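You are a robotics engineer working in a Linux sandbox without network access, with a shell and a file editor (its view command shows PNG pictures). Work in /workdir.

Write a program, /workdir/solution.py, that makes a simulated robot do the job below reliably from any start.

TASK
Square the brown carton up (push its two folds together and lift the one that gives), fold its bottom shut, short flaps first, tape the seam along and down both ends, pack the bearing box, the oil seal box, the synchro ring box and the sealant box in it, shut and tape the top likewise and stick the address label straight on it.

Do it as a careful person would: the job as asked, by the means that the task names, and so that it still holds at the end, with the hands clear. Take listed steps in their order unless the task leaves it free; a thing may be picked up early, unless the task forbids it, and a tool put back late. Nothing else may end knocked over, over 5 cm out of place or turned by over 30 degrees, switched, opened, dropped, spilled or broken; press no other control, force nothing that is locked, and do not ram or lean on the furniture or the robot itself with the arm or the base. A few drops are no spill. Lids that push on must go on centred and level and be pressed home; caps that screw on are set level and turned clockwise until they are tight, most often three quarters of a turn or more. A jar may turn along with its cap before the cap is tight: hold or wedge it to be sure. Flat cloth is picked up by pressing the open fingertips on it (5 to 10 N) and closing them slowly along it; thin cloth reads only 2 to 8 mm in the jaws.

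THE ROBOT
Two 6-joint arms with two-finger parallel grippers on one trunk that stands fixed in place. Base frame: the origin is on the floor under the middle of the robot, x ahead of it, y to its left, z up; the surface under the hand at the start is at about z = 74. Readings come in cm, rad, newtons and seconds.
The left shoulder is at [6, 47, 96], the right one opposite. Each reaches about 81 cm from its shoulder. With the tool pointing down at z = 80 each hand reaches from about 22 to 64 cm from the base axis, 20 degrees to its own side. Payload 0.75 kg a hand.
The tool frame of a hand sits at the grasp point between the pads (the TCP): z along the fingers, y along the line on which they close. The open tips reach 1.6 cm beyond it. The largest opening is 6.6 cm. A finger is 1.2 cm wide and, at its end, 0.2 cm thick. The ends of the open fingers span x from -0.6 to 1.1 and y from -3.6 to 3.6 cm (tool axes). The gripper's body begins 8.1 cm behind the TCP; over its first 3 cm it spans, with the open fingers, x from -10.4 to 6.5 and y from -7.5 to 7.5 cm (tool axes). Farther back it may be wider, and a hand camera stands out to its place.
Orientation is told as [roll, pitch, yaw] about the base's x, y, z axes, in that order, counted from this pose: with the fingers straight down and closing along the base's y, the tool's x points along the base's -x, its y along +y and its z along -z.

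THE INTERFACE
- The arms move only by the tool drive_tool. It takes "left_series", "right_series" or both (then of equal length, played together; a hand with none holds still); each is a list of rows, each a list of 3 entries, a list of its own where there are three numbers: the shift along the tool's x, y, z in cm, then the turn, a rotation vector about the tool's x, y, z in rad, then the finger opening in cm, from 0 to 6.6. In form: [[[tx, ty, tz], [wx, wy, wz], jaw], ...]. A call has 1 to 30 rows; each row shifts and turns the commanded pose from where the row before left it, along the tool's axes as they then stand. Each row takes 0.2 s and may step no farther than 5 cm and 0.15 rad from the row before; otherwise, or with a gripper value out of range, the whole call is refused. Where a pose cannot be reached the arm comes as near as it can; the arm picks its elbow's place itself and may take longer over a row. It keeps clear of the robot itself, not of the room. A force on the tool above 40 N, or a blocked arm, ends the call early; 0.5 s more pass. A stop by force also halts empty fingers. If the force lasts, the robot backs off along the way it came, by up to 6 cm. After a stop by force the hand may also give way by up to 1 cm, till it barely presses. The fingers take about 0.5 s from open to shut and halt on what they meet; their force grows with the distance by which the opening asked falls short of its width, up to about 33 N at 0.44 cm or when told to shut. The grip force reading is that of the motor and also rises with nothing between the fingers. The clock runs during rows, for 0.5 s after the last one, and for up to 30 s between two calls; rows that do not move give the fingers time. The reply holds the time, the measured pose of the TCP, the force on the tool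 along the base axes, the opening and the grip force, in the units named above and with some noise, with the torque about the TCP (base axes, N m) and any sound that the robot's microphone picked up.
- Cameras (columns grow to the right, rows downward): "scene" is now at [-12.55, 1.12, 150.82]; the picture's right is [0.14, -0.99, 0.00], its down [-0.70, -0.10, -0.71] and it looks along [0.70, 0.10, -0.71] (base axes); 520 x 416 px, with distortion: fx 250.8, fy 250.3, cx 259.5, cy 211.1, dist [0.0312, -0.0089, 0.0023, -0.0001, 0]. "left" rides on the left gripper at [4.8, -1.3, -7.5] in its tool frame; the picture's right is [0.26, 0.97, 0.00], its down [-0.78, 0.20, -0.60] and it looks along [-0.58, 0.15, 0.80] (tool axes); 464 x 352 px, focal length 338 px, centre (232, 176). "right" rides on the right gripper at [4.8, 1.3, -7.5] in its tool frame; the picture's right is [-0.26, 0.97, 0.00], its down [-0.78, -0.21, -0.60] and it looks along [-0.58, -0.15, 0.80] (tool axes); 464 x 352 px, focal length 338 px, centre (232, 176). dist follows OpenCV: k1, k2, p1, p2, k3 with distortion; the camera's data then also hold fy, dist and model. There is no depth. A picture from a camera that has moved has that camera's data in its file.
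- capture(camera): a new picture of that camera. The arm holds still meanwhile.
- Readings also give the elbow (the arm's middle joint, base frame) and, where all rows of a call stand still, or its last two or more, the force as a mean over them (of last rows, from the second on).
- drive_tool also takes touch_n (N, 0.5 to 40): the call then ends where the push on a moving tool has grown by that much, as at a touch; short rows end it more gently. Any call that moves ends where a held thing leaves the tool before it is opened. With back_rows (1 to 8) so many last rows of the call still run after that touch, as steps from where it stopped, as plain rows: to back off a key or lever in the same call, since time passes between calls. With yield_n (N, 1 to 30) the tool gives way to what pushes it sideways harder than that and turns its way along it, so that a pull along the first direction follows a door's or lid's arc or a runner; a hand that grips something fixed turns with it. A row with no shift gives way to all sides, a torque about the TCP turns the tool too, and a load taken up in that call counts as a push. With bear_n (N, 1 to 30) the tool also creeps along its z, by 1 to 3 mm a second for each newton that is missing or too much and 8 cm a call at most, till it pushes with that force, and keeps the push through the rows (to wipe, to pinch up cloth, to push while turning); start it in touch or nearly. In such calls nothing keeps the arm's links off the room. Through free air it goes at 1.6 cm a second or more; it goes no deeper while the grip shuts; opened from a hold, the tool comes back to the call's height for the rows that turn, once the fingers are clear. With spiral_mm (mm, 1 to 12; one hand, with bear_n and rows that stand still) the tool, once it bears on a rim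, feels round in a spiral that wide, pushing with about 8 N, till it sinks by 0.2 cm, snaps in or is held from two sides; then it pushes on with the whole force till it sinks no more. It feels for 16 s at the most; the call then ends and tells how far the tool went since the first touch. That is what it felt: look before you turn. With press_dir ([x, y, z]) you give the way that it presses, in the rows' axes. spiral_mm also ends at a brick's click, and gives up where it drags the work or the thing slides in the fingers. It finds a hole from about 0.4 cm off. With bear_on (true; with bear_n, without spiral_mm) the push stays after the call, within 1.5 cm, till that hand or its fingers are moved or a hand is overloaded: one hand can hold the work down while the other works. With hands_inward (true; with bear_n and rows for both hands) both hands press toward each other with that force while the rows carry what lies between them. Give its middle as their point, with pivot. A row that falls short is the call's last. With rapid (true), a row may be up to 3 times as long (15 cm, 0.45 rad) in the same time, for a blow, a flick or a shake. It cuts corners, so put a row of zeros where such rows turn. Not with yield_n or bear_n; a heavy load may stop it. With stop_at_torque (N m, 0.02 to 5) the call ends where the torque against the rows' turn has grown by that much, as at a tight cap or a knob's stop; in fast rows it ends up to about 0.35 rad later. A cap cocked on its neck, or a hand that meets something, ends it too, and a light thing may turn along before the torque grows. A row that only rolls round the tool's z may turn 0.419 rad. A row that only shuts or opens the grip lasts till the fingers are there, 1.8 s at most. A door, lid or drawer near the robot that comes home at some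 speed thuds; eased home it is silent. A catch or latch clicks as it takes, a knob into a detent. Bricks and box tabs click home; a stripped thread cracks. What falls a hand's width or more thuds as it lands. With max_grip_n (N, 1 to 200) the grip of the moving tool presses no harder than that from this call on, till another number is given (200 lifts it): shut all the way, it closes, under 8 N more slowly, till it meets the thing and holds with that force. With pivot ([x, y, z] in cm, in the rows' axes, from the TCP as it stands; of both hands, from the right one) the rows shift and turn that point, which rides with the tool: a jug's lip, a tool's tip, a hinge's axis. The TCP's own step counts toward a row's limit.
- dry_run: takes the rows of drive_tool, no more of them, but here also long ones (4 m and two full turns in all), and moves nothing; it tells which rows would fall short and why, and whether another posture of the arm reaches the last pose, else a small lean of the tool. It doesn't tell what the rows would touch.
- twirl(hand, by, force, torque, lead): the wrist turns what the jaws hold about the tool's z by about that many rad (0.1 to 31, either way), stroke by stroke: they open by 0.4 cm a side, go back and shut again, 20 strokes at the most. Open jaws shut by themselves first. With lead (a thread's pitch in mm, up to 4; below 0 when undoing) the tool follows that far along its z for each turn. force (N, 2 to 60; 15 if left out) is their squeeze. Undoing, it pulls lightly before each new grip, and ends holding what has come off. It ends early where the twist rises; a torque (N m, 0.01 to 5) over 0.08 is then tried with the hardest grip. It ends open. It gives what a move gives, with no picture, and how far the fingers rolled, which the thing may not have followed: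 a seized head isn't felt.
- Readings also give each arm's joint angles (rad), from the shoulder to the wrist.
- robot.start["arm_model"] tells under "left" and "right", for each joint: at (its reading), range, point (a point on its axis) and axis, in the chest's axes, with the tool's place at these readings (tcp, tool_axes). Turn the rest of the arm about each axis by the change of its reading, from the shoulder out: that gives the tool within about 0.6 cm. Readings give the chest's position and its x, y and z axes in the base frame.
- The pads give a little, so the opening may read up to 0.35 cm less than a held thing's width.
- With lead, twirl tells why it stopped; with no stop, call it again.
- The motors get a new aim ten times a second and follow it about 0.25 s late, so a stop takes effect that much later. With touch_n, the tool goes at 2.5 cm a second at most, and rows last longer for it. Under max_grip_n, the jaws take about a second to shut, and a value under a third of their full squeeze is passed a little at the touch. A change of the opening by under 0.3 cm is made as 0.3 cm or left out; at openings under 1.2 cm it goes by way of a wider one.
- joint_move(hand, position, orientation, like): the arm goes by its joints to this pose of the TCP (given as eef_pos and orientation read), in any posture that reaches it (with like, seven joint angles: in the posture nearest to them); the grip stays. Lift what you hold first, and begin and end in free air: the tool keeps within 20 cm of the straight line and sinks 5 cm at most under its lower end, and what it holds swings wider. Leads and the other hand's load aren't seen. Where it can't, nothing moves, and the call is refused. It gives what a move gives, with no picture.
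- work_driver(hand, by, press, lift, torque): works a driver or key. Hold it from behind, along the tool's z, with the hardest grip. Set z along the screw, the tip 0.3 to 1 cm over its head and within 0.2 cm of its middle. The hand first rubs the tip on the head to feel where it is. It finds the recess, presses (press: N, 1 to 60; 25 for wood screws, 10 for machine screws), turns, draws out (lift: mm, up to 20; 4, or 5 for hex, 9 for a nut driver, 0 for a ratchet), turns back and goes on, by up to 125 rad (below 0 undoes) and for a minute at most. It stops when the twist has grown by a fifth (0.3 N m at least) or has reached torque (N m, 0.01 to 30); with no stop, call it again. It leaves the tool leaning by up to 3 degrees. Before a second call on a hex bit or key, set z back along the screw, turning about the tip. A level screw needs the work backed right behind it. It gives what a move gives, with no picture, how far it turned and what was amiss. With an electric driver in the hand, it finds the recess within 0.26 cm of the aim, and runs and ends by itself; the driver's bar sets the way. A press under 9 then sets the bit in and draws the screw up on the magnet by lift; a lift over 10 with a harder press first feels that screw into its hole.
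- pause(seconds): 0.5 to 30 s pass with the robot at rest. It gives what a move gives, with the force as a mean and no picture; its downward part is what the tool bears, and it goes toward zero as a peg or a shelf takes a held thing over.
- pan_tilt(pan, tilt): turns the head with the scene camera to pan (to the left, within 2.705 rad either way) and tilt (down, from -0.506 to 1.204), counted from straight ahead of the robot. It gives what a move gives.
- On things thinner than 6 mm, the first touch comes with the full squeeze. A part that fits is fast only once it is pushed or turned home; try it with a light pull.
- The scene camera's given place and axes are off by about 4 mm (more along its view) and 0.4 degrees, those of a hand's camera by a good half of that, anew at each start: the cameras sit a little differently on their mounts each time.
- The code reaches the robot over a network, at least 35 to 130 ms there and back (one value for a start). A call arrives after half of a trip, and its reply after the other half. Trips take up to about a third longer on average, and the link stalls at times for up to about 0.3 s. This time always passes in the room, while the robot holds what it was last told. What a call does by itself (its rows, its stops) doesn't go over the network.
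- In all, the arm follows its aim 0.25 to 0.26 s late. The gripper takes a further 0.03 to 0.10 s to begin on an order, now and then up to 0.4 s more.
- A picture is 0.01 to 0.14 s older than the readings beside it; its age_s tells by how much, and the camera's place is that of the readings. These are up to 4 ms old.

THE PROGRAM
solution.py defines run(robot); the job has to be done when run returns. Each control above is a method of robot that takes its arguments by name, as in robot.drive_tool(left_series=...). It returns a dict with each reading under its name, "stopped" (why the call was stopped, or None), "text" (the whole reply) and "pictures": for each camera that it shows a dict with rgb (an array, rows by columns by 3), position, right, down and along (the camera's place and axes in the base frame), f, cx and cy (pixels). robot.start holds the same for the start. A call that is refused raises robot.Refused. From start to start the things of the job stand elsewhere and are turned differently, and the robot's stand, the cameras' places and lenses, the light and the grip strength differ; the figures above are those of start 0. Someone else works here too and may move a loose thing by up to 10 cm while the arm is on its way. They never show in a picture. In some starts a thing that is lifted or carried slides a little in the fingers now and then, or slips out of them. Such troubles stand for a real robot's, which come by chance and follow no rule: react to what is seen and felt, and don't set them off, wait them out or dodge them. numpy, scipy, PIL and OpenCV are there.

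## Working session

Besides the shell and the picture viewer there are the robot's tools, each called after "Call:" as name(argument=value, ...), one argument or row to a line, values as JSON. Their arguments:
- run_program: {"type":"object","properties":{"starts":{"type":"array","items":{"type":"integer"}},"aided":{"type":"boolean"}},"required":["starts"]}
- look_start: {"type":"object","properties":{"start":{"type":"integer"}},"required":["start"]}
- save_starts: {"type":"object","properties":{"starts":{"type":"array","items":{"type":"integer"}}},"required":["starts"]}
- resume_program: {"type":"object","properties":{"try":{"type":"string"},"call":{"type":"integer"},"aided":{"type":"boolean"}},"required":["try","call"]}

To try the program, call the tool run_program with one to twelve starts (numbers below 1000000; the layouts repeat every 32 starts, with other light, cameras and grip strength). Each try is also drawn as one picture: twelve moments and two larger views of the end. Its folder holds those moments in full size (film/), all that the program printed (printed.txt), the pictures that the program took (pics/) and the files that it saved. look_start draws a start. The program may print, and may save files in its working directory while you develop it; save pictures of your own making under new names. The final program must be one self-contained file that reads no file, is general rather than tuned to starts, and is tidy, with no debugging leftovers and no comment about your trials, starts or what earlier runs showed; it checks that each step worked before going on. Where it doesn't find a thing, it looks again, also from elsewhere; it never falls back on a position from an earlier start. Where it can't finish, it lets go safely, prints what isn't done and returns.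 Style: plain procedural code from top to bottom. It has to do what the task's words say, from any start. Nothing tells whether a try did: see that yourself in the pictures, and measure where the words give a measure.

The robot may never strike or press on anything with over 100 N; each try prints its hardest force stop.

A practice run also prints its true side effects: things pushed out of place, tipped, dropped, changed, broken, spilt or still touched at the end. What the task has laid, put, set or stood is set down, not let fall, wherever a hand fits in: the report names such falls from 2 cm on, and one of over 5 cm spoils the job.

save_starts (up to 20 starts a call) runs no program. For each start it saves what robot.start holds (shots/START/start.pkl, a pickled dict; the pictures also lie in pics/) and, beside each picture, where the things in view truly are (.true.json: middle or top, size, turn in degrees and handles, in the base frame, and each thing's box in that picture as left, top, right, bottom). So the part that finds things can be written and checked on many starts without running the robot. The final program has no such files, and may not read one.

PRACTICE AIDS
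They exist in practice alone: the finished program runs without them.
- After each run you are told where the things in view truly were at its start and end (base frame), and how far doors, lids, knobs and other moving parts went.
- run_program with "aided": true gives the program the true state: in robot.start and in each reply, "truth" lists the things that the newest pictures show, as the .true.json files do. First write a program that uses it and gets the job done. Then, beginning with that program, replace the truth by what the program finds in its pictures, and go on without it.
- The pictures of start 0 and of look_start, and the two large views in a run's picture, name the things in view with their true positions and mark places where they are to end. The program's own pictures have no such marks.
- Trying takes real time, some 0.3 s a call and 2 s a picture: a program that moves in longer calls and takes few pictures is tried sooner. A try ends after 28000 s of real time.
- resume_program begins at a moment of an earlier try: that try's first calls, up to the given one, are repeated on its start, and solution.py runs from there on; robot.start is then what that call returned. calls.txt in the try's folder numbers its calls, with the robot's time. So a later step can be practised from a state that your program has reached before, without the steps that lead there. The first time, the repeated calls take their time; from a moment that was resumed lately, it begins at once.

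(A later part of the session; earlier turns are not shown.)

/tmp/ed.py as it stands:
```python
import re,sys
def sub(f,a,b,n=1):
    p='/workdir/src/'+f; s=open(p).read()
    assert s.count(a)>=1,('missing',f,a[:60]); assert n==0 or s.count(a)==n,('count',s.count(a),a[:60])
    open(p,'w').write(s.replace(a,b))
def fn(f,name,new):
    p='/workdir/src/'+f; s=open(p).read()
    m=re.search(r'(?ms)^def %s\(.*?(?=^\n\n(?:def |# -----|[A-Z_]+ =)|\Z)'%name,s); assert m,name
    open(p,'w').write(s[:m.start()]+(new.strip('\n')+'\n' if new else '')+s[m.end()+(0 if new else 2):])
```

```bash
cd /workdir; cat src/f_pack.py src/g_label.py src/h_job.py src/z_dbg.py
```

```text
# ---------------------------------------------------------------- packing

GRIP_DEPTH = 1.2
SPLAYED = {'left': (-45, 10), 'right': (-45, 10)}


def splay_long_flaps():
    """Bend both long flaps outward, so that a hand passes between them."""
    def both(degrees, press):
        return {hand: on_long_flap(hand, middle, f, degrees, press, -2, 2.0) for hand in HANDS}

    see_carton(HANDS, **SPLAYED)
    middle, f = carton_pose()
    for hand in HANDS:
        travel(hand, both(0, -5)[hand])
    confirm_carton()
    for hand in HANDS:
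        steer(hand, [both(0, press)[hand] for press in (-3, -1.5)])
    for degrees, press in ((0, 1.5), (-15, 1.5), (-30, 1.5), (-45, 1.5), (-45, -5)):
        move(6, **both(degrees, press))
    expect_carton(left=-15, right=-22)
    for hand in HANDS:
        park(hand)
    see_carton(HANDS, **SPLAYED)
    need(max(state['carton']['left'], state['carton']['right']) < -5, 'the long flaps do not stay apart')


def ready_for_packing():
    persist(splay_long_flaps)
    if state['carton']['place'][1] > free_place(packing=True)[1] + 3:
        persist(slide_carton, free_place(packing=True))
        park('right')
        see_carton(HANDS, **SPLAYED)


def gripping(top, yaw, tilt, off=0.0):
    """The pose that holds a box, given by the middle of its top; the box stands out by off on the camera's side."""
    return tip_at(top - off * heading(yaw) - GRIP_DEPTH * UP, tilted(heading(yaw), tilt, np.pi))


def ease(hand, pose):
    """How comfortably a hand gets down to a pose; below 0 it doesn't."""
    p, R = pose[:2]
    return min(slack(hand, p, R), slack(hand, p + 7 * UP, R), 0.1 * clearance(hand, joints_for(hand, p + 3 * UP, R))[0], 0.25)


def grip_yaws(name, yaw):
    size = BOXES[name][1]
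    return yaw + np.arange(0, 2 * np.pi, np.pi / 2 if size[0] == size[1] else np.pi)


def relay_spot():
    """A free place on the table that both hands reach."""
    spots = np.array([(x, y, TABLE) for x in np.arange(32, 46.0) for y in np.arange(-22, 14.0, 0.5)])
    room = [weight * (reach - np.linalg.norm(level(spots - SHOULDER[hand]), axis=1))
            for hand, weight, reach in (('right', 0.3, 57), ('left', 0.2, 66))]
    room += [plan_distance(spots, name) - margin for name, margin in (('board', 5), ('carton', 6))]
    return spots[np.min(room, 0).argmax()]


def need_box(hand, name):
    need(abs(gap(hand) + 0.2 - BOXES[name][1][1]) < 0.8, 'the %s is not in the hand' % name)


def pick(hand, name, top, yaw, tilt, off):
    """Take a box from above, by where the hand's own camera sees it."""
    above = lambda height: gripping(top + height * UP, yaw, tilt, off)
    travel(hand, above(7) + (OPEN,))
    steer(hand, [above(4.5), above(4)], 6)
    seen = see_box_closely(hand, name, top, yaw)
    #D print('pick', name, hand, 'top', top, 'close', seen and (seen[0] - top, np.degrees(seen[1] - yaw).round()), 'true', true_of(name)); mark()
    need(seen is not None and np.linalg.norm(seen[0] - top) < 3, 'the %s has been moved' % name)
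    top, yaw = level(seen[0]) + top[2] * UP, seen[1]
    steer(hand, [above(height) for height in (3.0, 2.5, 2.2, 2.0, 0.7, 0)], 6)
    #D rep('around', hand)
    set_jaw(hand, 0)
    #D print('gap', gap(hand), true_of(name))
    need_box(hand, name)
    move(**{hand: shifted(hand, 7 * UP)})
    need_box(hand, name)


def set_down(hand, name, pose, above):
    p, R = pose
    steer(hand, [(p + z * UP, R) for z in (above - 1, 3, 1.2, 0.3, -0.2)])
    #D rep('down', hand); print(true_of(name))
    held = gap(hand)
    set_jaw(hand, min(OPEN, BOXES[name][1][1] + 1.5))
    move(**{hand: (p + above * UP, R)})
    need(held > 2, 'the %s has slipped out' % name)


def relay(name, top, yaw):
    """Bring a box within the right hand's reach."""
    spot = relay_spot() + BOXES[name][1][2] * UP
    _, at_pick, at_spot, tilt = max(
        (min(ease('left', gripping(top, a, tilt)), ease('left', gripping(spot, b, tilt))) - 0.1 * abs(tilt), a, b, tilt)
        for tilt in (0, 0.15, -0.15, 0.3, -0.3, 0.45, -0.45) for a in grip_yaws(name, yaw) for b in np.arange(0, 6.2, np.pi / 4))
    #D print('relay', spot, round(_, 2), tilt)
    pick('left', name, top, at_pick, tilt, 0.0)
    travel('left', gripping(spot + 7 * UP, at_spot, tilt))
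    need_box('left', name)
    set_down('left', name, gripping(spot, at_spot, tilt), 7)
    park('left')


def in_carton(name):
    """Whether the right hand's camera, over the open carton, sees a box's colour on the carton's floor."""
    middle, f = carton_pose()
    if np.linalg.norm(level(measured('right')[0] - middle)) > 9:
        travel('right', viewing('right', middle + 27 * UP - 3 * f, middle) + (OPEN,))
    picture = look('right')
    floor = np.array([(x, y, -2.5) for x in np.arange(-10, 10.1, 0.5) for y in np.arange(-7, 7.1, 0.5)])
    seen = sample(coloured(picture, BOXES[name][0]), project(picture, middle + floor @ turn(UP, bearing(f)).T)).sum() / 4
    #D print('in carton', name, seen, true_of(name))
    return seen > 2.5


def pack(name):
    size, along, rest = BOXES[name][1:]
    off, lean = (1.2, 0.12) if abs(along) > 5 else (0.0, 0.0)
    if loose_box(look(), name) is None and in_carton(name):
        return
    for relayed in (False, True):
        top, yaw = see_box(name)
        comfort, at_pick, tilt = max((ease('right', gripping(top, a, t, off)) - 0.2 * abs(t - lean), a, t)
                                     for t in lean + vec(0, -0.12, 0.12) for a in grip_yaws(name, yaw))
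        #D print(name, top, 'right ease %.2f' % comfort)
        if comfort > 0.03 or relayed:
            break
        park('right')
        relay(name, top, yaw)
    pick('right', name, top, at_pick, tilt, off)
    above = 21 + GRIP_DEPTH + 1 - 2 * CARD - rest - size[2]
    for _ in range(2):
        see_carton()
        middle, f = carton_pose()
        place = level(middle) + along * f + (TABLE + 2 * CARD + rest + size[2]) * UP
        pose = gripping(place, bearing(f if along > 0 else -f), lean, off)
        if np.linalg.norm(measured('right')[0] - pose[0] - above * UP) > 3:
            travel('right', (pose[0] + above * UP, pose[1]))
    need_box('right', name)
    set_down('right', name, pose, above)
    need(in_carton(name), 'the %s is not in the carton' % name)


# ---------------------------------------------------------------- the label

LABEL_PINCH = 1.2


def holding_label(point, f, pitch, skew, aside, roll):
    """The pose that holds the label by a point of its near end, askew and aside for reach, pitched down along f."""
    n = np.cross(UP, f)
    return tip_at(point + aside * n, turn(n, pitch) @ turn(UP, skew) @ tilted(f, 1.25, roll))


def fetching(grip):
    """Poses that come up to the label's free end, pinch it and draw it off the feeder."""
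    middle, along = state['label']
    return [holding_label(middle + (inward - LABEL_LENGTH / 2) * along + up * UP, along, 0, *grip)
            for inward, up in ((-5, 0), (-1, 0), (LABEL_PINCH, 0), (-3, 0.8), (-8, 4), (-9, 10))]


def laying(pinch, f, grip):
    """Poses that hold the label level over where its pinched end goes, then set its far end on and lay it down."""
    free = LABEL_LENGTH - LABEL_PINCH
    return [holding_label(pinch + 8.5 * UP, f, -0.3, *grip)] + [
        holding_label(pinch + free * (1 - np.cos(a)) * f + (0.4 + free * np.sin(a)) * UP, f, 0.25, *grip)
        for a in (0.95, 0.75, 0.6, 0.45, 0.3, 0.15, 0.0)]


def way_with_label(pinch, f):
    """The left hand's grip, and its wrist postures for fetching and laying, that keep farthest from the limits."""
    ways = []
    for skew, aside in ((-0.2, 0), (0.1, 0), (-0.5, 0), (-0.8, 0), (-0.8, 1.5), (-0.85, 2.8)):
        for grip in ((skew, aside, -np.pi / 2), (skew, aside, np.pi / 2)):
            fetch, lay = ([comfort('left', poses, flip) for flip in (False, True)] for poses in (fetching(grip), laying(pinch, f, grip)))
            awkward = 0.1 * abs(skew + 0.2) + 0.015 * aside + 0.03 * (grip[2] > 0)
            ways += [(min(fetch[a], lay[b], 0.25) - awkward + 0.02 * (a == b), grip, a, b) for a in (False, True) for b in (False, True)]
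    #D print('label way', max(ways))
    return max(ways)[1:]


def take_label(grip, flip):
    before = state['label'][0]
    poses = fetching(grip)
    travel('left', poses[0] + (3.0,), flip)
    see_label()
    need(np.linalg.norm(state['label'][0] - before) < 1.5, 'the label has been moved')
    steer('left', poses[:3])
    set_jaw('left', 0)
    #D print('pinched', tip('left'), true_of('address label'))
    move(5, left=poses[3:])
    #D print('off', tip('left'), true_of('address label')); mark()


def aim_label(grip, flip):
    """Hold the label over the carton and straighten it by sight; returns the poses that lay it down."""
    middle, along = carton_pose()
    pinch = middle + (HEIGHT / 2 + CARD) * UP + (LABEL_PINCH - LABEL_LENGTH / 2) * along
    travel('left', laying(pinch, along, grip)[0], flip)
    for _ in range(3):
        steer('left', laying(pinch, along, grip)[:1] * 2)
        see_carton()
        middle, f = carton_pose()
        seen = find_label(look(), tip('left')[2], (*(tip('left') + 4.5 * along)[:2], 12), bearing(along))
        need(seen is not None, 'the label is not in the hand')
        askew = wrap(bearing(f) - bearing(seen[1]), np.pi)
        #D print('over', tip('left'), 'seen', seen[0], np.degrees(bearing(seen[1])).round(1), true_of('address label'), true_line()); mark()
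        pinch = middle + (HEIGHT / 2 + CARD) * UP + level(pinch - seen[0]) @ turn(UP, askew).T
        along = turn(UP, askew) @ along
        if abs(askew) < 0.03:
            break
    return laying(pinch, along, grip)


def put_label_on():
    """Lay the label along the seam with the left hand, and hold it down with the right while the fingers peel off.
    A carton that stands in front of the feeder is pushed aside meanwhile."""
    see_carton(HANDS)
    see_label()
    middle, f = carton_pose()
    crowding = middle[1] + WIDTH / 2 + 7.5 - (state['label'][0] - 9 * state['label'][1])[1]
    if crowding > 1:
        shove_carton(-np.cross(UP, f), crowding)
    grip, fetch_flip, lay_flip = way_with_label(free_place() + (HEIGHT + 2 * CARD) * UP - 4.5 * f, f)
    take_label(grip, fetch_flip)
    short = free_place()[1] - 1 - state['carton']['place'][1]
    if short > 1.5:
        persist(shove_carton, np.cross(UP, carton_pose()[1]), short, hands=['right'])
    poses = aim_label(grip, lay_flip)
    steer('left', poses[1:3])
    steer('left', poses[3:], 4)
    #D print('down', tip('left'), true_of('address label')); mark()
    middle, f = carton_pose()
    pressing = lambda up: tip_at(middle + (HEIGHT / 2 + CARD + up) * UP, tilted(unit(np.cross(UP, f) - f), 0.6), 0.0)
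    travel('right', pressing(7))
    steer('right', [pressing(4), pressing(2)])
    move(4, right=pressing(-1.8))
    set_jaw('left', 1.5)
    back = unit(level(poses[-1][1][:, 2]))
    move(3, left=shifted('left', 0.6 * UP - 6 * back))
    move(left=shifted('left', 6 * UP - 3 * back))
    move(right=pressing(7))
    #D print('out', true_of('address label'), true_line()); mark()


def press_label():
    """Press the label on all along, and see that it lies straight."""
    for hand in HANDS:
        park(hand)
    see_carton(HANDS)
    middle, f = carton_pose()
    top = middle + (HEIGHT / 2 + CARD) * UP
    centre, along = seek('the label', lambda picture: find_label(picture, top[2], (*top[:2], 14), bearing(f)))
    R = tilted(along, 0.0)
    travel('right', tip_at(centre + 6 * UP, R, 5.5))
    for s in (4.8, 1.6, -1.6, -4.8):
        steer('right', [tip_at(centre + s * along + 2.5 * UP, R)])
        move(6, right=[tip_at(centre + s * along + z * UP, R) for z in (-1.5, 3)])
    move(right=shifted('right', 6 * UP))
    park('right')
    #D print('label', centre - top, np.degrees(bearing(along) - bearing(f)).round(1), true_of('address label'), true_line())
    if abs(wrap(bearing(along) - bearing(f), np.pi)) > 0.15:
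        raise Failed('the label is askew')


# ---------------------------------------------------------------- the job

def let_go(hand):
    """Set down what a hand holds, and lift the hand."""
    restart(hand, measured(hand))
    if state['jaw'][hand] == 0 and gap(hand) > 0.2:
        for _ in range(30):
            height = measured(hand)[0][2]
            if move(6, **{hand: shifted(hand, -1.2 * UP)}) or measured(hand)[0][2] - state['goal'][hand][0][2] > 1.0 \
                    and height - measured(hand)[0][2] < 0.3:
                break
        set_jaw(hand, OPEN)
        restart(hand, measured(hand))
    p, R = measured(hand)
    lift = max((z for z in range(2, 12, 2) if slack(hand, p + z * UP, R, joints(hand)[4] < 0) > 0 and p[2] + z < 112), default=0)
    move(8, **{hand: (p + lift * UP, R)})


def persist(step, *arguments, hands=HANDS):
    """Do a step, beginning it anew with free hands where it hasn't worked."""
    for tries_left in (3, 2, 1, 0):
        try:
            return step(*arguments)
        except Again as trouble:
            if not tries_left:
                raise
            print('Once more, as', trouble)
            for hand in hands:
                let_go(hand)
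            for hand in hands:
                park(hand)


def turn_over():
    persist(tip_on_end)
    persist(set_upright)


def run(robot):
    steps = [('finding the things', survey),
             ('making way for the carton', make_way),
             ('squaring the carton up', square_up),
             ('standing it bottom up', stand_up),
             ('shutting and taping its bottom', shut_and_tape),
             ('turning it over', turn_over),
             ('opening its top', ready_for_packing),
             *(('packing the ' + name, pack, name) for name in BOXES),
             ('shutting and taping its top', shut_and_tape),
             ('putting the label on', put_label_on),
             ('pressing the label down', press_label)]
    begin(robot)
    for done, (what, *step) in enumerate(steps):
        #D if done < FIRST: continue
        #D if done > LAST: return print('ENDED EARLY as asked')
        try:
            #D mark('%d %s' % (done, what))
            persist(*step)
        except (Failed, robot.Refused) as trouble:
            for hand in HANDS:
                let_go(hand)
            print('Stopped, as %s. Not done: %s.' % (trouble, ', '.join(step[0] for step in steps[done:])))
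            return
    print('The job is done.')


# ================= development aids
import pickle, copy, glob, os, sys, time, warnings
warnings.simplefilter('ignore')
np.set_printoptions(precision=2, suppress=True, linewidth=190, legacy='1.25')
Rot = Rotation
DBG = {'n': 0, 'log': {}, 'calls': [], 'marks': {}, 'truth': {}}
DBGV = False
QUIET = True
FROM = ()
FIRST, LAST = 0, 99
class Proxy:
    def __init__(s, r): s.r = r; s.start = r.start; s.Refused = r.Refused
    def __getattr__(s, name):
        f = getattr(s.r, name)
        def g(**k):
            try: out = f(**k)
            except s.Refused as e:
                DBG['n'] += 1; print('REFUSED', name, str(e)[:200]); raise
            DBG['n'] += 1
            if out.get('stopped'): print('#%d STOP' % DBG['n'], name, out['stopped'][:110])
            if 'out of reach' in out['text'] and DBG['n'] > DBG.get('oor', -99) + 25: DBG['oor'] = DBG['n']; print('#%d OUT OF REACH' % DBG['n'], [l[:5] + l[58:120] for l in out['text'].split('\n') if 'out of reach' in l])
            snd = [l[:100] for l in out['text'].split('\n') if l.startswith('heard') and 'thud' in l]
            if snd: print('#%d' % DBG['n'], snd)
            DBG['calls'].append((DBG['n'], name, copy.deepcopy(state.get('aim')), {a: b for a, b in k.items() if 'series' not in a}, {a: b for a, b in out.items() if a != 'pictures'}, copy.deepcopy({a: state[a] for a in ('aim', 'goal', 'trim', 'jaw') if a in state})))
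            if 'truth' in out: DBG['truth'] = {t['name'].replace('brown carton ', ''): t for t in out['truth']}
            if name == 'capture': mark()
            return out
        return g
def mark(tag=''):
    DBG['log'][DBG['n']] = copy.deepcopy({k: ({a: b for a, b in v.items() if a != 'pictures'} if k == 'reply' else v) for k, v in state.items() if k != 'robot'})
    if tag: DBG['marks'][tag] = DBG['n']; print('MARK', tag, 'call', DBG['n'], 't %.0f' % state['reply'].get('clock', 0), 'cpu %.0f' % time.process_time())
def force(h):
    r = state['reply']; return np.array(r.get(h + '_mean force', r[h + '_contact_force']), float)
def rep(tag, *hands):
    mark()
    for h in hands or HANDS:
        p, R = measured(h); a, Ra = state['goal'][h]
        print('#%d %s %s tip' % (DBG['n'], tag, h[0]), tip(h).round(1), 'miss', (p - a).round(1), np.degrees(rotvec(R @ Ra.T)).round(0), 'trim', state['trim'][h][:3].round(1), 'F', force(h).round(0), 'gap', gap(h), 'q', joints(h).round(1))
def true_carton(T):
    th = None
    for k in ('left wall', 'right wall'):
        if k in T: th = np.radians(T[k]['now'])
    if 'back wall' in T: th = np.radians(180 - T['back wall']['now'])
    if th is None: th = np.pi / 2
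    X, Y, Z = np.eye(3); e = vec(np.cos(th), 0, np.sin(th)); ne = vec(-np.sin(th), 0, np.cos(th))
    mid = {'front': (11 * X - .175 * Z, -X, 5.05), 'right': (22 * X + 7.5 * e - .175 * ne, -e, 4.68), 'back': (11 * X + 15 * e + .175 * Z, X, 5.05), 'left': (7.5 * e + .175 * ne, e, 4.68)}
    m, w = [], []
    for n, (c, ax, d) in mid.items():
        for end, sg in (('bottom', -1), ('top', 1)):
            t = T.get('%s %s flap' % (n, end))
            if t: m += [c + sg * d * Y, c + sg * d * Y - sg * 6 * ax]; w += [vec(*t['pivot']), vec(*t['pivot']) + 6 * vec(*t['axis'])]
        t = T.get(n + ' wall')
        if t: m += [c, c - 6 * Y]; w += [vec(*t['centre']), vec(*t['centre']) + 6 * vec(*t['axis'])]
    assert len(m) > 2
    m, w = np.array(m), np.array(w)
    R = Rot.align_vectors(w - w.mean(0), m - m.mean(0))[0].as_matrix()
    o = w.mean(0) - R @ m.mean(0)
    return o, R, th
def true_line():
    T = DBG['truth']
    try: o, R, th = true_carton(T)
    except Exception as e: return 'no truth'
    c = o + R @ vec(11 + 7.5 * np.cos(th), 0, 7.5 * np.sin(th))
    return 'c %s yaw %.0f up %.0f/%.0f th %.0f ' % (c.round(1), np.degrees(bearing(R[:, 0])), np.degrees(np.arcsin(R[2, 0])), np.degrees(np.arcsin(R[2, 1])), np.degrees(th)) + ' '.join('%s%s%.0f' % (k[0], k.split()[1][0].upper(), t['now']) for k, t in sorted(T.items()) if 'flap' in k and abs(t['now']) > 1.5)
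def brief(tag='', *hands):
    mark(); print('#%d' % DBG['n'], tag, true_line(), *['%s %s' % (h[0], tip(h).round(1)) for h in hands])
def saw(c, ranges):
    print('#%d SAW' % DBG['n'], c['place'][:2].round(1), 'yaw %.0f share %.2f' % (np.degrees(c['yaw']), c['share']), *['%s %.0f' % (k, c[k]) for k in ranges], '|', true_line())
def tape_st(tag):
    top, f = carton_pose(); top = top + 5.4 * UP
    T = DBG['truth']; B = np.stack([f, np.cross(UP, f), UP]); p, R = measured('right'); o, Gm = held_gun(state['hold'])
    true = ''
    if 'red tape gun' in T:
        t = T['red tape gun']; d = vec(*t['centre']) - vec(*t['handles'][0])
        G = Rot.align_vectors([d, Gm[:, 1]], [vec(9.35, 1.7, 0), vec(0, 1, 0)], weights=[1, 10])[0].as_matrix()
        true = (B @ (vec(*t['centre']) + G @ vec(14.15, -5.05, 0) - top)).round(1)
    mark(); print('#%d' % DBG['n'], tag, 'nom', (B @ (o - top)).round(1), 'true', true, 'tz %.1f' % state['trim']['right'][2], gap('right'), true_line().split(' th ')[0][2:], DBG.pop('tape', ''))
def true_of(name):
    t = DBG['truth'].get(name); return t and (t['centre'], t['yaw'], t.get('tilt'))
real_run = main = run
def run(robot):
    robot = Proxy(robot)
    out = sys.stdout; sys.stdout = open('out.txt', 'w', buffering=1)
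    try:
        if FROM:
            if isinstance(FROM, dict):
                st = int(os.getcwd().split('start')[-1]); globals()['FROM'] = (FROM[st][0], st, FROM[st][1])
                if len(FROM) and 'STEP' in globals(): globals()['FIRST'] = STEP[st]
            begin(robot)
            d = glob.glob('/workdir/runs/%03d_start%d' % FROM[:2])[0]
            old = pickle.load(open(d + '/log.pkl', 'rb'))
            state.update(old['log'][max(k for k in old['log'] if k <= FROM[2])]); DBG['n'] = FROM[2]
            if FROM[2] not in old['log']:
                c = [c for c in old['calls'] if c[0] == FROM[2]][0]
                state.update(c[5] if len(c) > 5 else dict(aim=c[2]))
            DBG['log'] = {k: v for k, v in old['log'].items() if k <= FROM[2]}
            if 'left_eef_pos' in robot.start: state['reply'] = robot.start
            globals()['begin'] = lambda robot: None
            main(robot)
        else: real_run(robot)
    except Failed as e: print('FAILED', e)
    except Exception:
        import traceback; print('CRASH', traceback.format_exc()[-900:])
    finally:
        if QUIET: robot.r.pan_tilt(pan=2.6, tilt=-0.4)
        mark(); pickle.dump(DBG, open('log.pkl', 'wb')); sys.stdout.close(); sys.stdout = out
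        print(open('out.txt').read().split('\n')[-2][:200])
LENIENT = False
_check_tape = check_tape
def check_tape():
    try: _check_tape()
    except Again as e:
        key = ('tapefail', state['carton']['lower']); DBG[key] = DBG.get(key, 0) + 1
        if not LENIENT or 'open' in str(e) or ('seam' in str(e) and DBG[key] < 2): raise
        print('IGNORED', e)
```

```bash
cd /workdir; sed -n 368,420p src/a_core.py; sed -n 1,82p src/b_see.py; cat dev/mk.sh dev/o.sh dev/ed.py; cat dev/dry.py | head -80
```

```text
def travel(hand, pose, flip=False):
    """Go from free air to a pose in free air, lifting the way as far as it takes to pass clear of everything."""
    if slack(hand, *pose[:2], flip) < -0.1:
        raise Failed('the %s arm does not reach %s' % (hand, np.round(pose[0])))
    start, end = joints(hand), joints_for(hand, *pose[:2], flip)
    along = np.linspace(0, 1, 24)[:, None]
    at_start, at_end = clearance(hand, start)[0], clearance(hand, end)[0]
    best = None
    for first, second in sorted(((a, b) for a in range(0, 36, 7) for b in range(0, 36, 7)), key=sum):
        stops = [start] + [raised(hand, q, lift) for q, lift in ((start, first), (end, second)) if lift] + [end]
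        q = np.concatenate([a + (b - a) * along for a, b in zip(stops, stops[1:])])
        wanted = np.minimum(4.0, np.minimum(at_start - 0.5 + 6 * np.abs(q - start).max(1),
                                            at_end - 0.5 + 6 * np.abs(q - end).max(1)))
        spare = (clearance(hand, q) - wanted).min()
        if best is None or spare > best[0]:
            best = (spare, stops)
        if spare >= 0:
            break
    for q in best[1][1:]:
        joint_move(hand, q)
    if len(pose) > 2 and pose[2] != state['jaw'][hand]:
        set_jaw(hand, pose[2])


def park(hand):
    """Put a hand up at its own side, out of the way and out of the scene camera's view of the work."""
    place = vec(30, 50 * SIDE[hand], 108)
    if np.linalg.norm(measured(hand)[0] - place) > 5:
        travel(hand, (place, tilted(heading(0), 0.5)))


def viewing(hand, eye, target):
    """The most comfortable pose that has a hand's camera at one point, looking at another."""
    place, along = vec(4.8, -1.3 * SIDE[hand], -7.5), vec(-0.58, 0.15 * SIDE[hand], 0.8)
    mount = frame(along, vec(0, 1, 0))
    axes = [frame(target - eye, vec(0.6, 0.8, 0)) @ turn(UP, spin) @ mount.T for spin in np.arange(0, 6.2, 0.3)]
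    return max(((eye - R @ place, R) for R in axes),
               key=lambda pose: min(slack(hand, *pose), 0.05 * clearance(hand, joints_for(hand, *pose))[0]))


def feel_table(hand, pose, heights=(3.0, 1.5)):
    """Lower a hand to a pose that rests on the table; returns how much higher it reads there than expected."""
    p, R = pose[:2]
    steer(hand, [(p + z * UP, R) for z in heights])
    sunk = []
    for z in np.arange(heights[-1] - 0.7, -3.0, -0.5):
        height = measured(hand)[0][2]
        stopped = move(5, **{hand: (p + z * UP, R)})
        sunk.append(height - measured(hand)[0][2])
        if stopped or sunk[-1] < 0.1 and (max(sunk) > 0.25 or len(sunk) > 2):
            break
    return measured(hand)[0][2] - p[2]


# ---------------------------------------------------------------- pictures
# Things are found by fitting models of them, made of flat four-cornered faces, to the edges in a picture.

HEAD_PAN, HEAD_TILT = -0.1, 0.85
# A colour's bounds: weights for log(red / green) and log(green / blue), and the least weighted sum
COLOURS = {'red': ((1, -0.55, 0.25), (1, 0, 0.3)),
           'orange': ((0, 1, 0.6), (1, 0, 0.33)),
           'yellow': ((-1.8, 1, 0.2), (1, 0.1, 0.0)),
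           'green': ((-1, 0, 0.12), (0, 1, -0.03)),
           'blue': ((0, -1, 0.16), (-1, 0, 0.05))}


def project(picture, points):
    d = (np.asarray(points) - picture['position']) @ np.array([picture[k] for k in ('right', 'down', 'along')]).T
    x, y = d[..., 0] / np.maximum(d[..., 2], 0.1), d[..., 1] / np.maximum(d[..., 2], 0.1)
    if 'dist' in picture:
        k1, k2, p1, p2, k3 = picture['dist']
        r2 = np.minimum(x * x + y * y, 3.0)
        s = 1 + r2 * (k1 + r2 * (k2 + r2 * k3))
        x, y = x * s + 2 * p1 * x * y + p2 * (r2 + 2 * x * x), y * s + p1 * (r2 + 2 * y * y) + 2 * p2 * x * y
    return np.stack([picture['cx'] + picture['f'] * x, picture['cy'] + picture.get('fy', picture['f']) * y], -1)


def pixels_per_cm(picture, point):
    return picture['f'] / max(1.0, (point - picture['position']) @ picture['along'])


def sample(image, pixels):
    rows = pixels.astype(np.float32).reshape(-1, pixels.shape[-2], 2)
    return cv2.remap(image, rows, None, cv2.INTER_LINEAR).reshape(pixels.shape[:-1] + image.shape[2:])


def turn_head(pan):
    state['reply'] = state['robot'].pan_tilt(pan=pan, tilt=HEAD_TILT)


def remounted(picture, error):
    """The picture's data with its camera shifted and turned by a small error, given in the camera's axes."""
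    axes = np.array([picture[k] for k in ('right', 'down', 'along')])
    right, down, along = Rotation.from_rotvec(error[3:]).as_matrix().T @ axes
    return dict(picture, position=picture['position'] + error[:3] @ axes, right=right, down=down, along=along)


def look(camera='scene'):
    """A new picture, with its colours and its edges. An edge is a vector at twice the angle of its normal."""
    picture = state['robot'].capture(camera=camera)['pictures'][camera]
    picture = remounted(picture, state['camera error'] * (camera == 'scene'))
    rgb = picture['rgb'] * np.float32(state['white balance'][camera])
    smooth = cv2.GaussianBlur(rgb, (0, 0), 0.7)
    picture['hsv'] = cv2.cvtColor(smooth / 255, cv2.COLOR_RGB2HSV)
    picture['chroma'] = -np.diff(np.log(smooth + 6), axis=2)
    shades = cv2.transform(np.log(rgb + 12), np.float32([[0.33, 0.33, 0.33], [2, -2, 0], [1, 0.5, -1.5]]))
    shades = cv2.GaussianBlur(shades, (0, 0), 0.8)
    gx, gy = (cv2.Sobel(shades, -1, a, 1 - a, scale=1 / 8) for a in (1, 0))
    edges = np.dstack([(gx * gx - gy * gy).sum(2), 2 * (gx * gy).sum(2)])
    strength = np.hypot(edges[..., 0], edges[..., 1])
    edges /= (cv2.dilate(strength, np.ones((3, 3))) + 3 * np.median(strength[::3, ::3]))[..., None]
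    picture['clear'] = np.ones(rgb.shape[:2], np.float32)
    if camera == 'scene':
        for hand in HANDS:
            centres, radii = arm_balls(hand, joints(hand))
            for centre, radius in zip(centres[0], radii):
                pixel = tuple(int(a) for a in np.clip(project(picture, centre), -999, 999))
                cv2.circle(picture['clear'], pixel, int(radius * pixels_per_cm(picture, centre) + 0.5), 0, -1)
        dark = (picture['hsv'][..., 1] < 0.2) & (picture['hsv'][..., 2] < 0.6)
        picture['clear'][cv2.dilate(dark.astype(np.uint8), np.ones((5, 5))) == 0] = 1
    picture['edges'] = {0: edges * picture['clear'][..., None]}
    return picture


def coloured(picture, colour):
    first, second = (picture['chroma'] @ np.float32(bound[:2]) > bound[2] for bound in COLOURS[colour])
    return (first & second).astype(np.uint8)


def whitish(picture):
    hsv = picture['hsv']
    return ((hsv[..., 1] < 0.25) & (hsv[..., 2] > 0.85 * np.percentile(hsv[::2, ::2, 2], 99))).astype(np.uint8)


#!/bin/bash
# mk.sh [< body]  -> solution.py (debug build) from src/*.py;  final.sh strips the '#D ' lines
cd /workdir; { cat src/*.py | sed 's/^\( *\)#D /\1/'; [ -t 0 ] || cat; } > solution.py; python3 -m py_compile solution.py && rm -rf __pycache__
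#!/bin/bash
# o.sh run start...: compact out.txt; env F=first line regex, X=exclude, G=include, W=width, N=max lines
for s in "${@:2}"; do echo "== $s"; sed -n "/${F:-MARK}/,\$p" /workdir/runs/$(printf %03d $1)_start$s/out.txt | sed -E 's/ +/ /g; s/\[ /[/g; s/ \]/]/g; s/drive_tool stopped in //; s/the force on the tool passed its limit at//; s/\(the readings.*//; s/Not done:.*//; s/ up -?0\/-?(90|0)//; s/share //; s/\. / /g; s/\.\]/]/g' | grep -Ev "${X:-zzzz}" | grep -E "${G:-.}" | cut -c1-${W:-150} | head -${N:-200}; done
import re,sys
def sub(f,a,b,n=1):
    p='/workdir/src/'+f.replace('.py','')+'.py'; s=open(p).read()
    assert s.count(a)>=1,('missing',f,a[:60]); assert n==0 or s.count(a)==n,('count',s.count(a),a[:60])
    open(p,'w').write(s.replace(a,b))
def fn(f,name,new):
    p='/workdir/src/'+f.replace('.py','')+'.py'; s=open(p).read()
    m=re.search(r'(?ms)^def %s\(.*?(?=^\n\n(?:def |# -----|[A-Z_]+ =)|\Z)'%name,s); assert m,name
    open(p,'w').write(s[:m.start()]+(new.strip('\n')+'\n' if new else '')+s[m.end()+(0 if new else 2):])
# kinematic dry run of the whole job on the 32 layouts, with ideal sight
import sys; sys.path.insert(0,'/workdir/dev')
exec(open('/workdir/dev/fake.py').read().split('def brief')[0])
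from layouts import things, flatpose
def setup(s):
    r=Fake(); begin(r); T=things(s); A,a=flatpose(T); u=heading(a); A=np.r_[A,TABLE]
    state.pop('gun home',None)
    c=dict.fromkeys(FLAP_NAMES+('lower',),0.0); c.update(walls=2.0,attitude=LYING,place=A+18.5*u,yaw=a); note_carton(c)
    g=T.get('red tape gun') or {'centre':(45,c['place'][1]-30,76.9),'yaw':0}
    G=turn(UP,np.radians(g['yaw'])); roller=vec(*g['centre'])+G@vec(14.15,-5.05,0); state['gun']=(roller,G)
    state['obstacles']['gun'] = (roller + G @ vec(-7.4, 5.1, 0), G, (17.2, 12.6, 2 * GUN_HALF_WIDTH))
    state['obstacles']['handle'] = (roller + G @ HANDLE.mean((0, 1)), G, np.ptp(HANDLE, axis=(0, 1)))
    bx={n:(vec(*T[n]['centre'])+BOXES[n][1][2]/2*UP,np.radians(T[n]['yaw'])) for n in BOXES if n in T}
    b=T.get('order board') or {'centre':np.mean([v[0] for v in bx.values()],0),'yaw':T['bearing box']['yaw']-4}
    state['obstacles']['board']=(vec(*b['centre'][:2],76),turn(UP,np.radians(b['yaw'])),(20,26,4))
    l=T.get('address label') or {'centre':(63,b['centre'][1]-5,81.5),'yaw':-90}; al=heading(np.radians(l['yaw']+90))
    state['label']=(vec(*l['centre']),al)
    state['obstacles']['feeder']=(vec(*l['centre'])+2.6*al-3.75*UP,turn(UP,bearing(al)),FEEDER)
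    state['bx']=bx
    for n in BOXES:
        t,y=bx.get(n) or list(bx.values())[0]; state['obstacles'][n]=(t-UP,turn(UP,y),BOXES[n][1])
    return r
def see_carton(*a,**k): pass
def confirm_carton(): pass
def confirm_attitude(b): pass
def see_gun(*a): pass
def see_label(): pass
def watch_gun(): pass
def press_down(h,depth=4.2):
    g=state['goal'][h]; move(**{h:(g[0]-(depth-4 if depth>4 else depth)*UP,g[1])}); move(**{h:g})
def check_tape(): pass
def seam_taped(p): return 0
def need(*a): pass
def feel_table(hand,pose,heights=0): move(**{hand:pose}); return 0.0
def see_held_gun(h): return h,1
def see_handle(h): return h
def see_box(n): return state['bx'].get(n) or list(state['bx'].values())[0]
def loose_box(*a): return 1
def look(*a): return None
def in_carton(n): return True
def see_box_closely(h,n,top,yaw): return top,yaw
def find_label(p,z,reg,yaw=0): return vec(reg[0],reg[1],z),heading(yaw)
def seek(w,f,*a): return f(None)
def gap(h): return 2.2 if state.get('gg') is None else state['gg']
_squeeze=squeeze
def squeeze(*a): _squeeze(*a); return True
_sb=slide_board
def see_board(): pass
def slide_board(sh):
    _sb(sh)
    for n in ['board']+list(BOXES): o=state['obstacles'][n]; state['obstacles'][n]=(o[0]+sh,)+o[1:]
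    for n in state['bx']: state['bx'][n]=(state['bx'][n][0]+sh,state['bx'][n][1])
_relay=relay
def relay(n,top,yaw):
    sp=relay_spot(); _relay(n,top,yaw); state['bx'][n]=(sp+BOXES[n][1][2]*UP,bearing(state['goal']['left'][1][:,0])*0+0.3)
_raise=raise_tube
def raise_tube(A,u,d): _raise(A,u,d)
_jm=joint_move
def joint_move(h,q):
    q0=joints(h); c=clearance(h,q0+(q-q0)*np.linspace(0.15,0.85,12)[:,None]).min(); state['clr']=min(state.get('clr',9),c); _jm(h,q)
def park(h): travel(h,(vec(30,50*SIDE[h],108),tilted(heading(0),.5)))
STEPS=[('way',make_way),('sq',square_up),('stand',stand_up),('fold',fold_flaps),('take',take_gun),('lay',lay_tape),('back',put_gun_back),('park',lambda:[park(h) for h in HANDS]),('tip',tip_on_end),('upr',set_upright),('splay',ready_for_packing)]+[('p%d'%i,lambda n=n:pack(n)) for i,n in enumerate(BOXES)]+[('fold2',fold_flaps),('park',lambda:[park(h) for h in HANDS]),('label',put_label_on),('press',press_label)]
def dry(s,lim=0.0,only=None):
    r=setup(s); out=[]
    for name,fn in STEPS:
        r.worst={}; state['clr']=9
        try: fn()
        except Failed as e: out.append('%s FAIL %s'%(name,e))
        if only and name not in only: continue
        for h,w in r.worst.items():
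            if w[0]<lim: out.append('%s:%s %s%.2f'%(name,h[0],w[1],w[0]))
        if state['clr']<0.5: out.append('%s:clr%.1f'%(name,state['clr']))
    return out
if __name__=='__main__':
    for s in (list(map(int,sys.argv[1:])) or range(32)): print(s,*dry(s),free_place()[:2].round(1),sep=' | ',flush=True)
```

```bash
cd /workdir; nproc; free -g
```

```text
2
               total        used        free      shared  buff/cache   available
Mem:               3           0           3           0           0           3
Swap:              0           0           0
```

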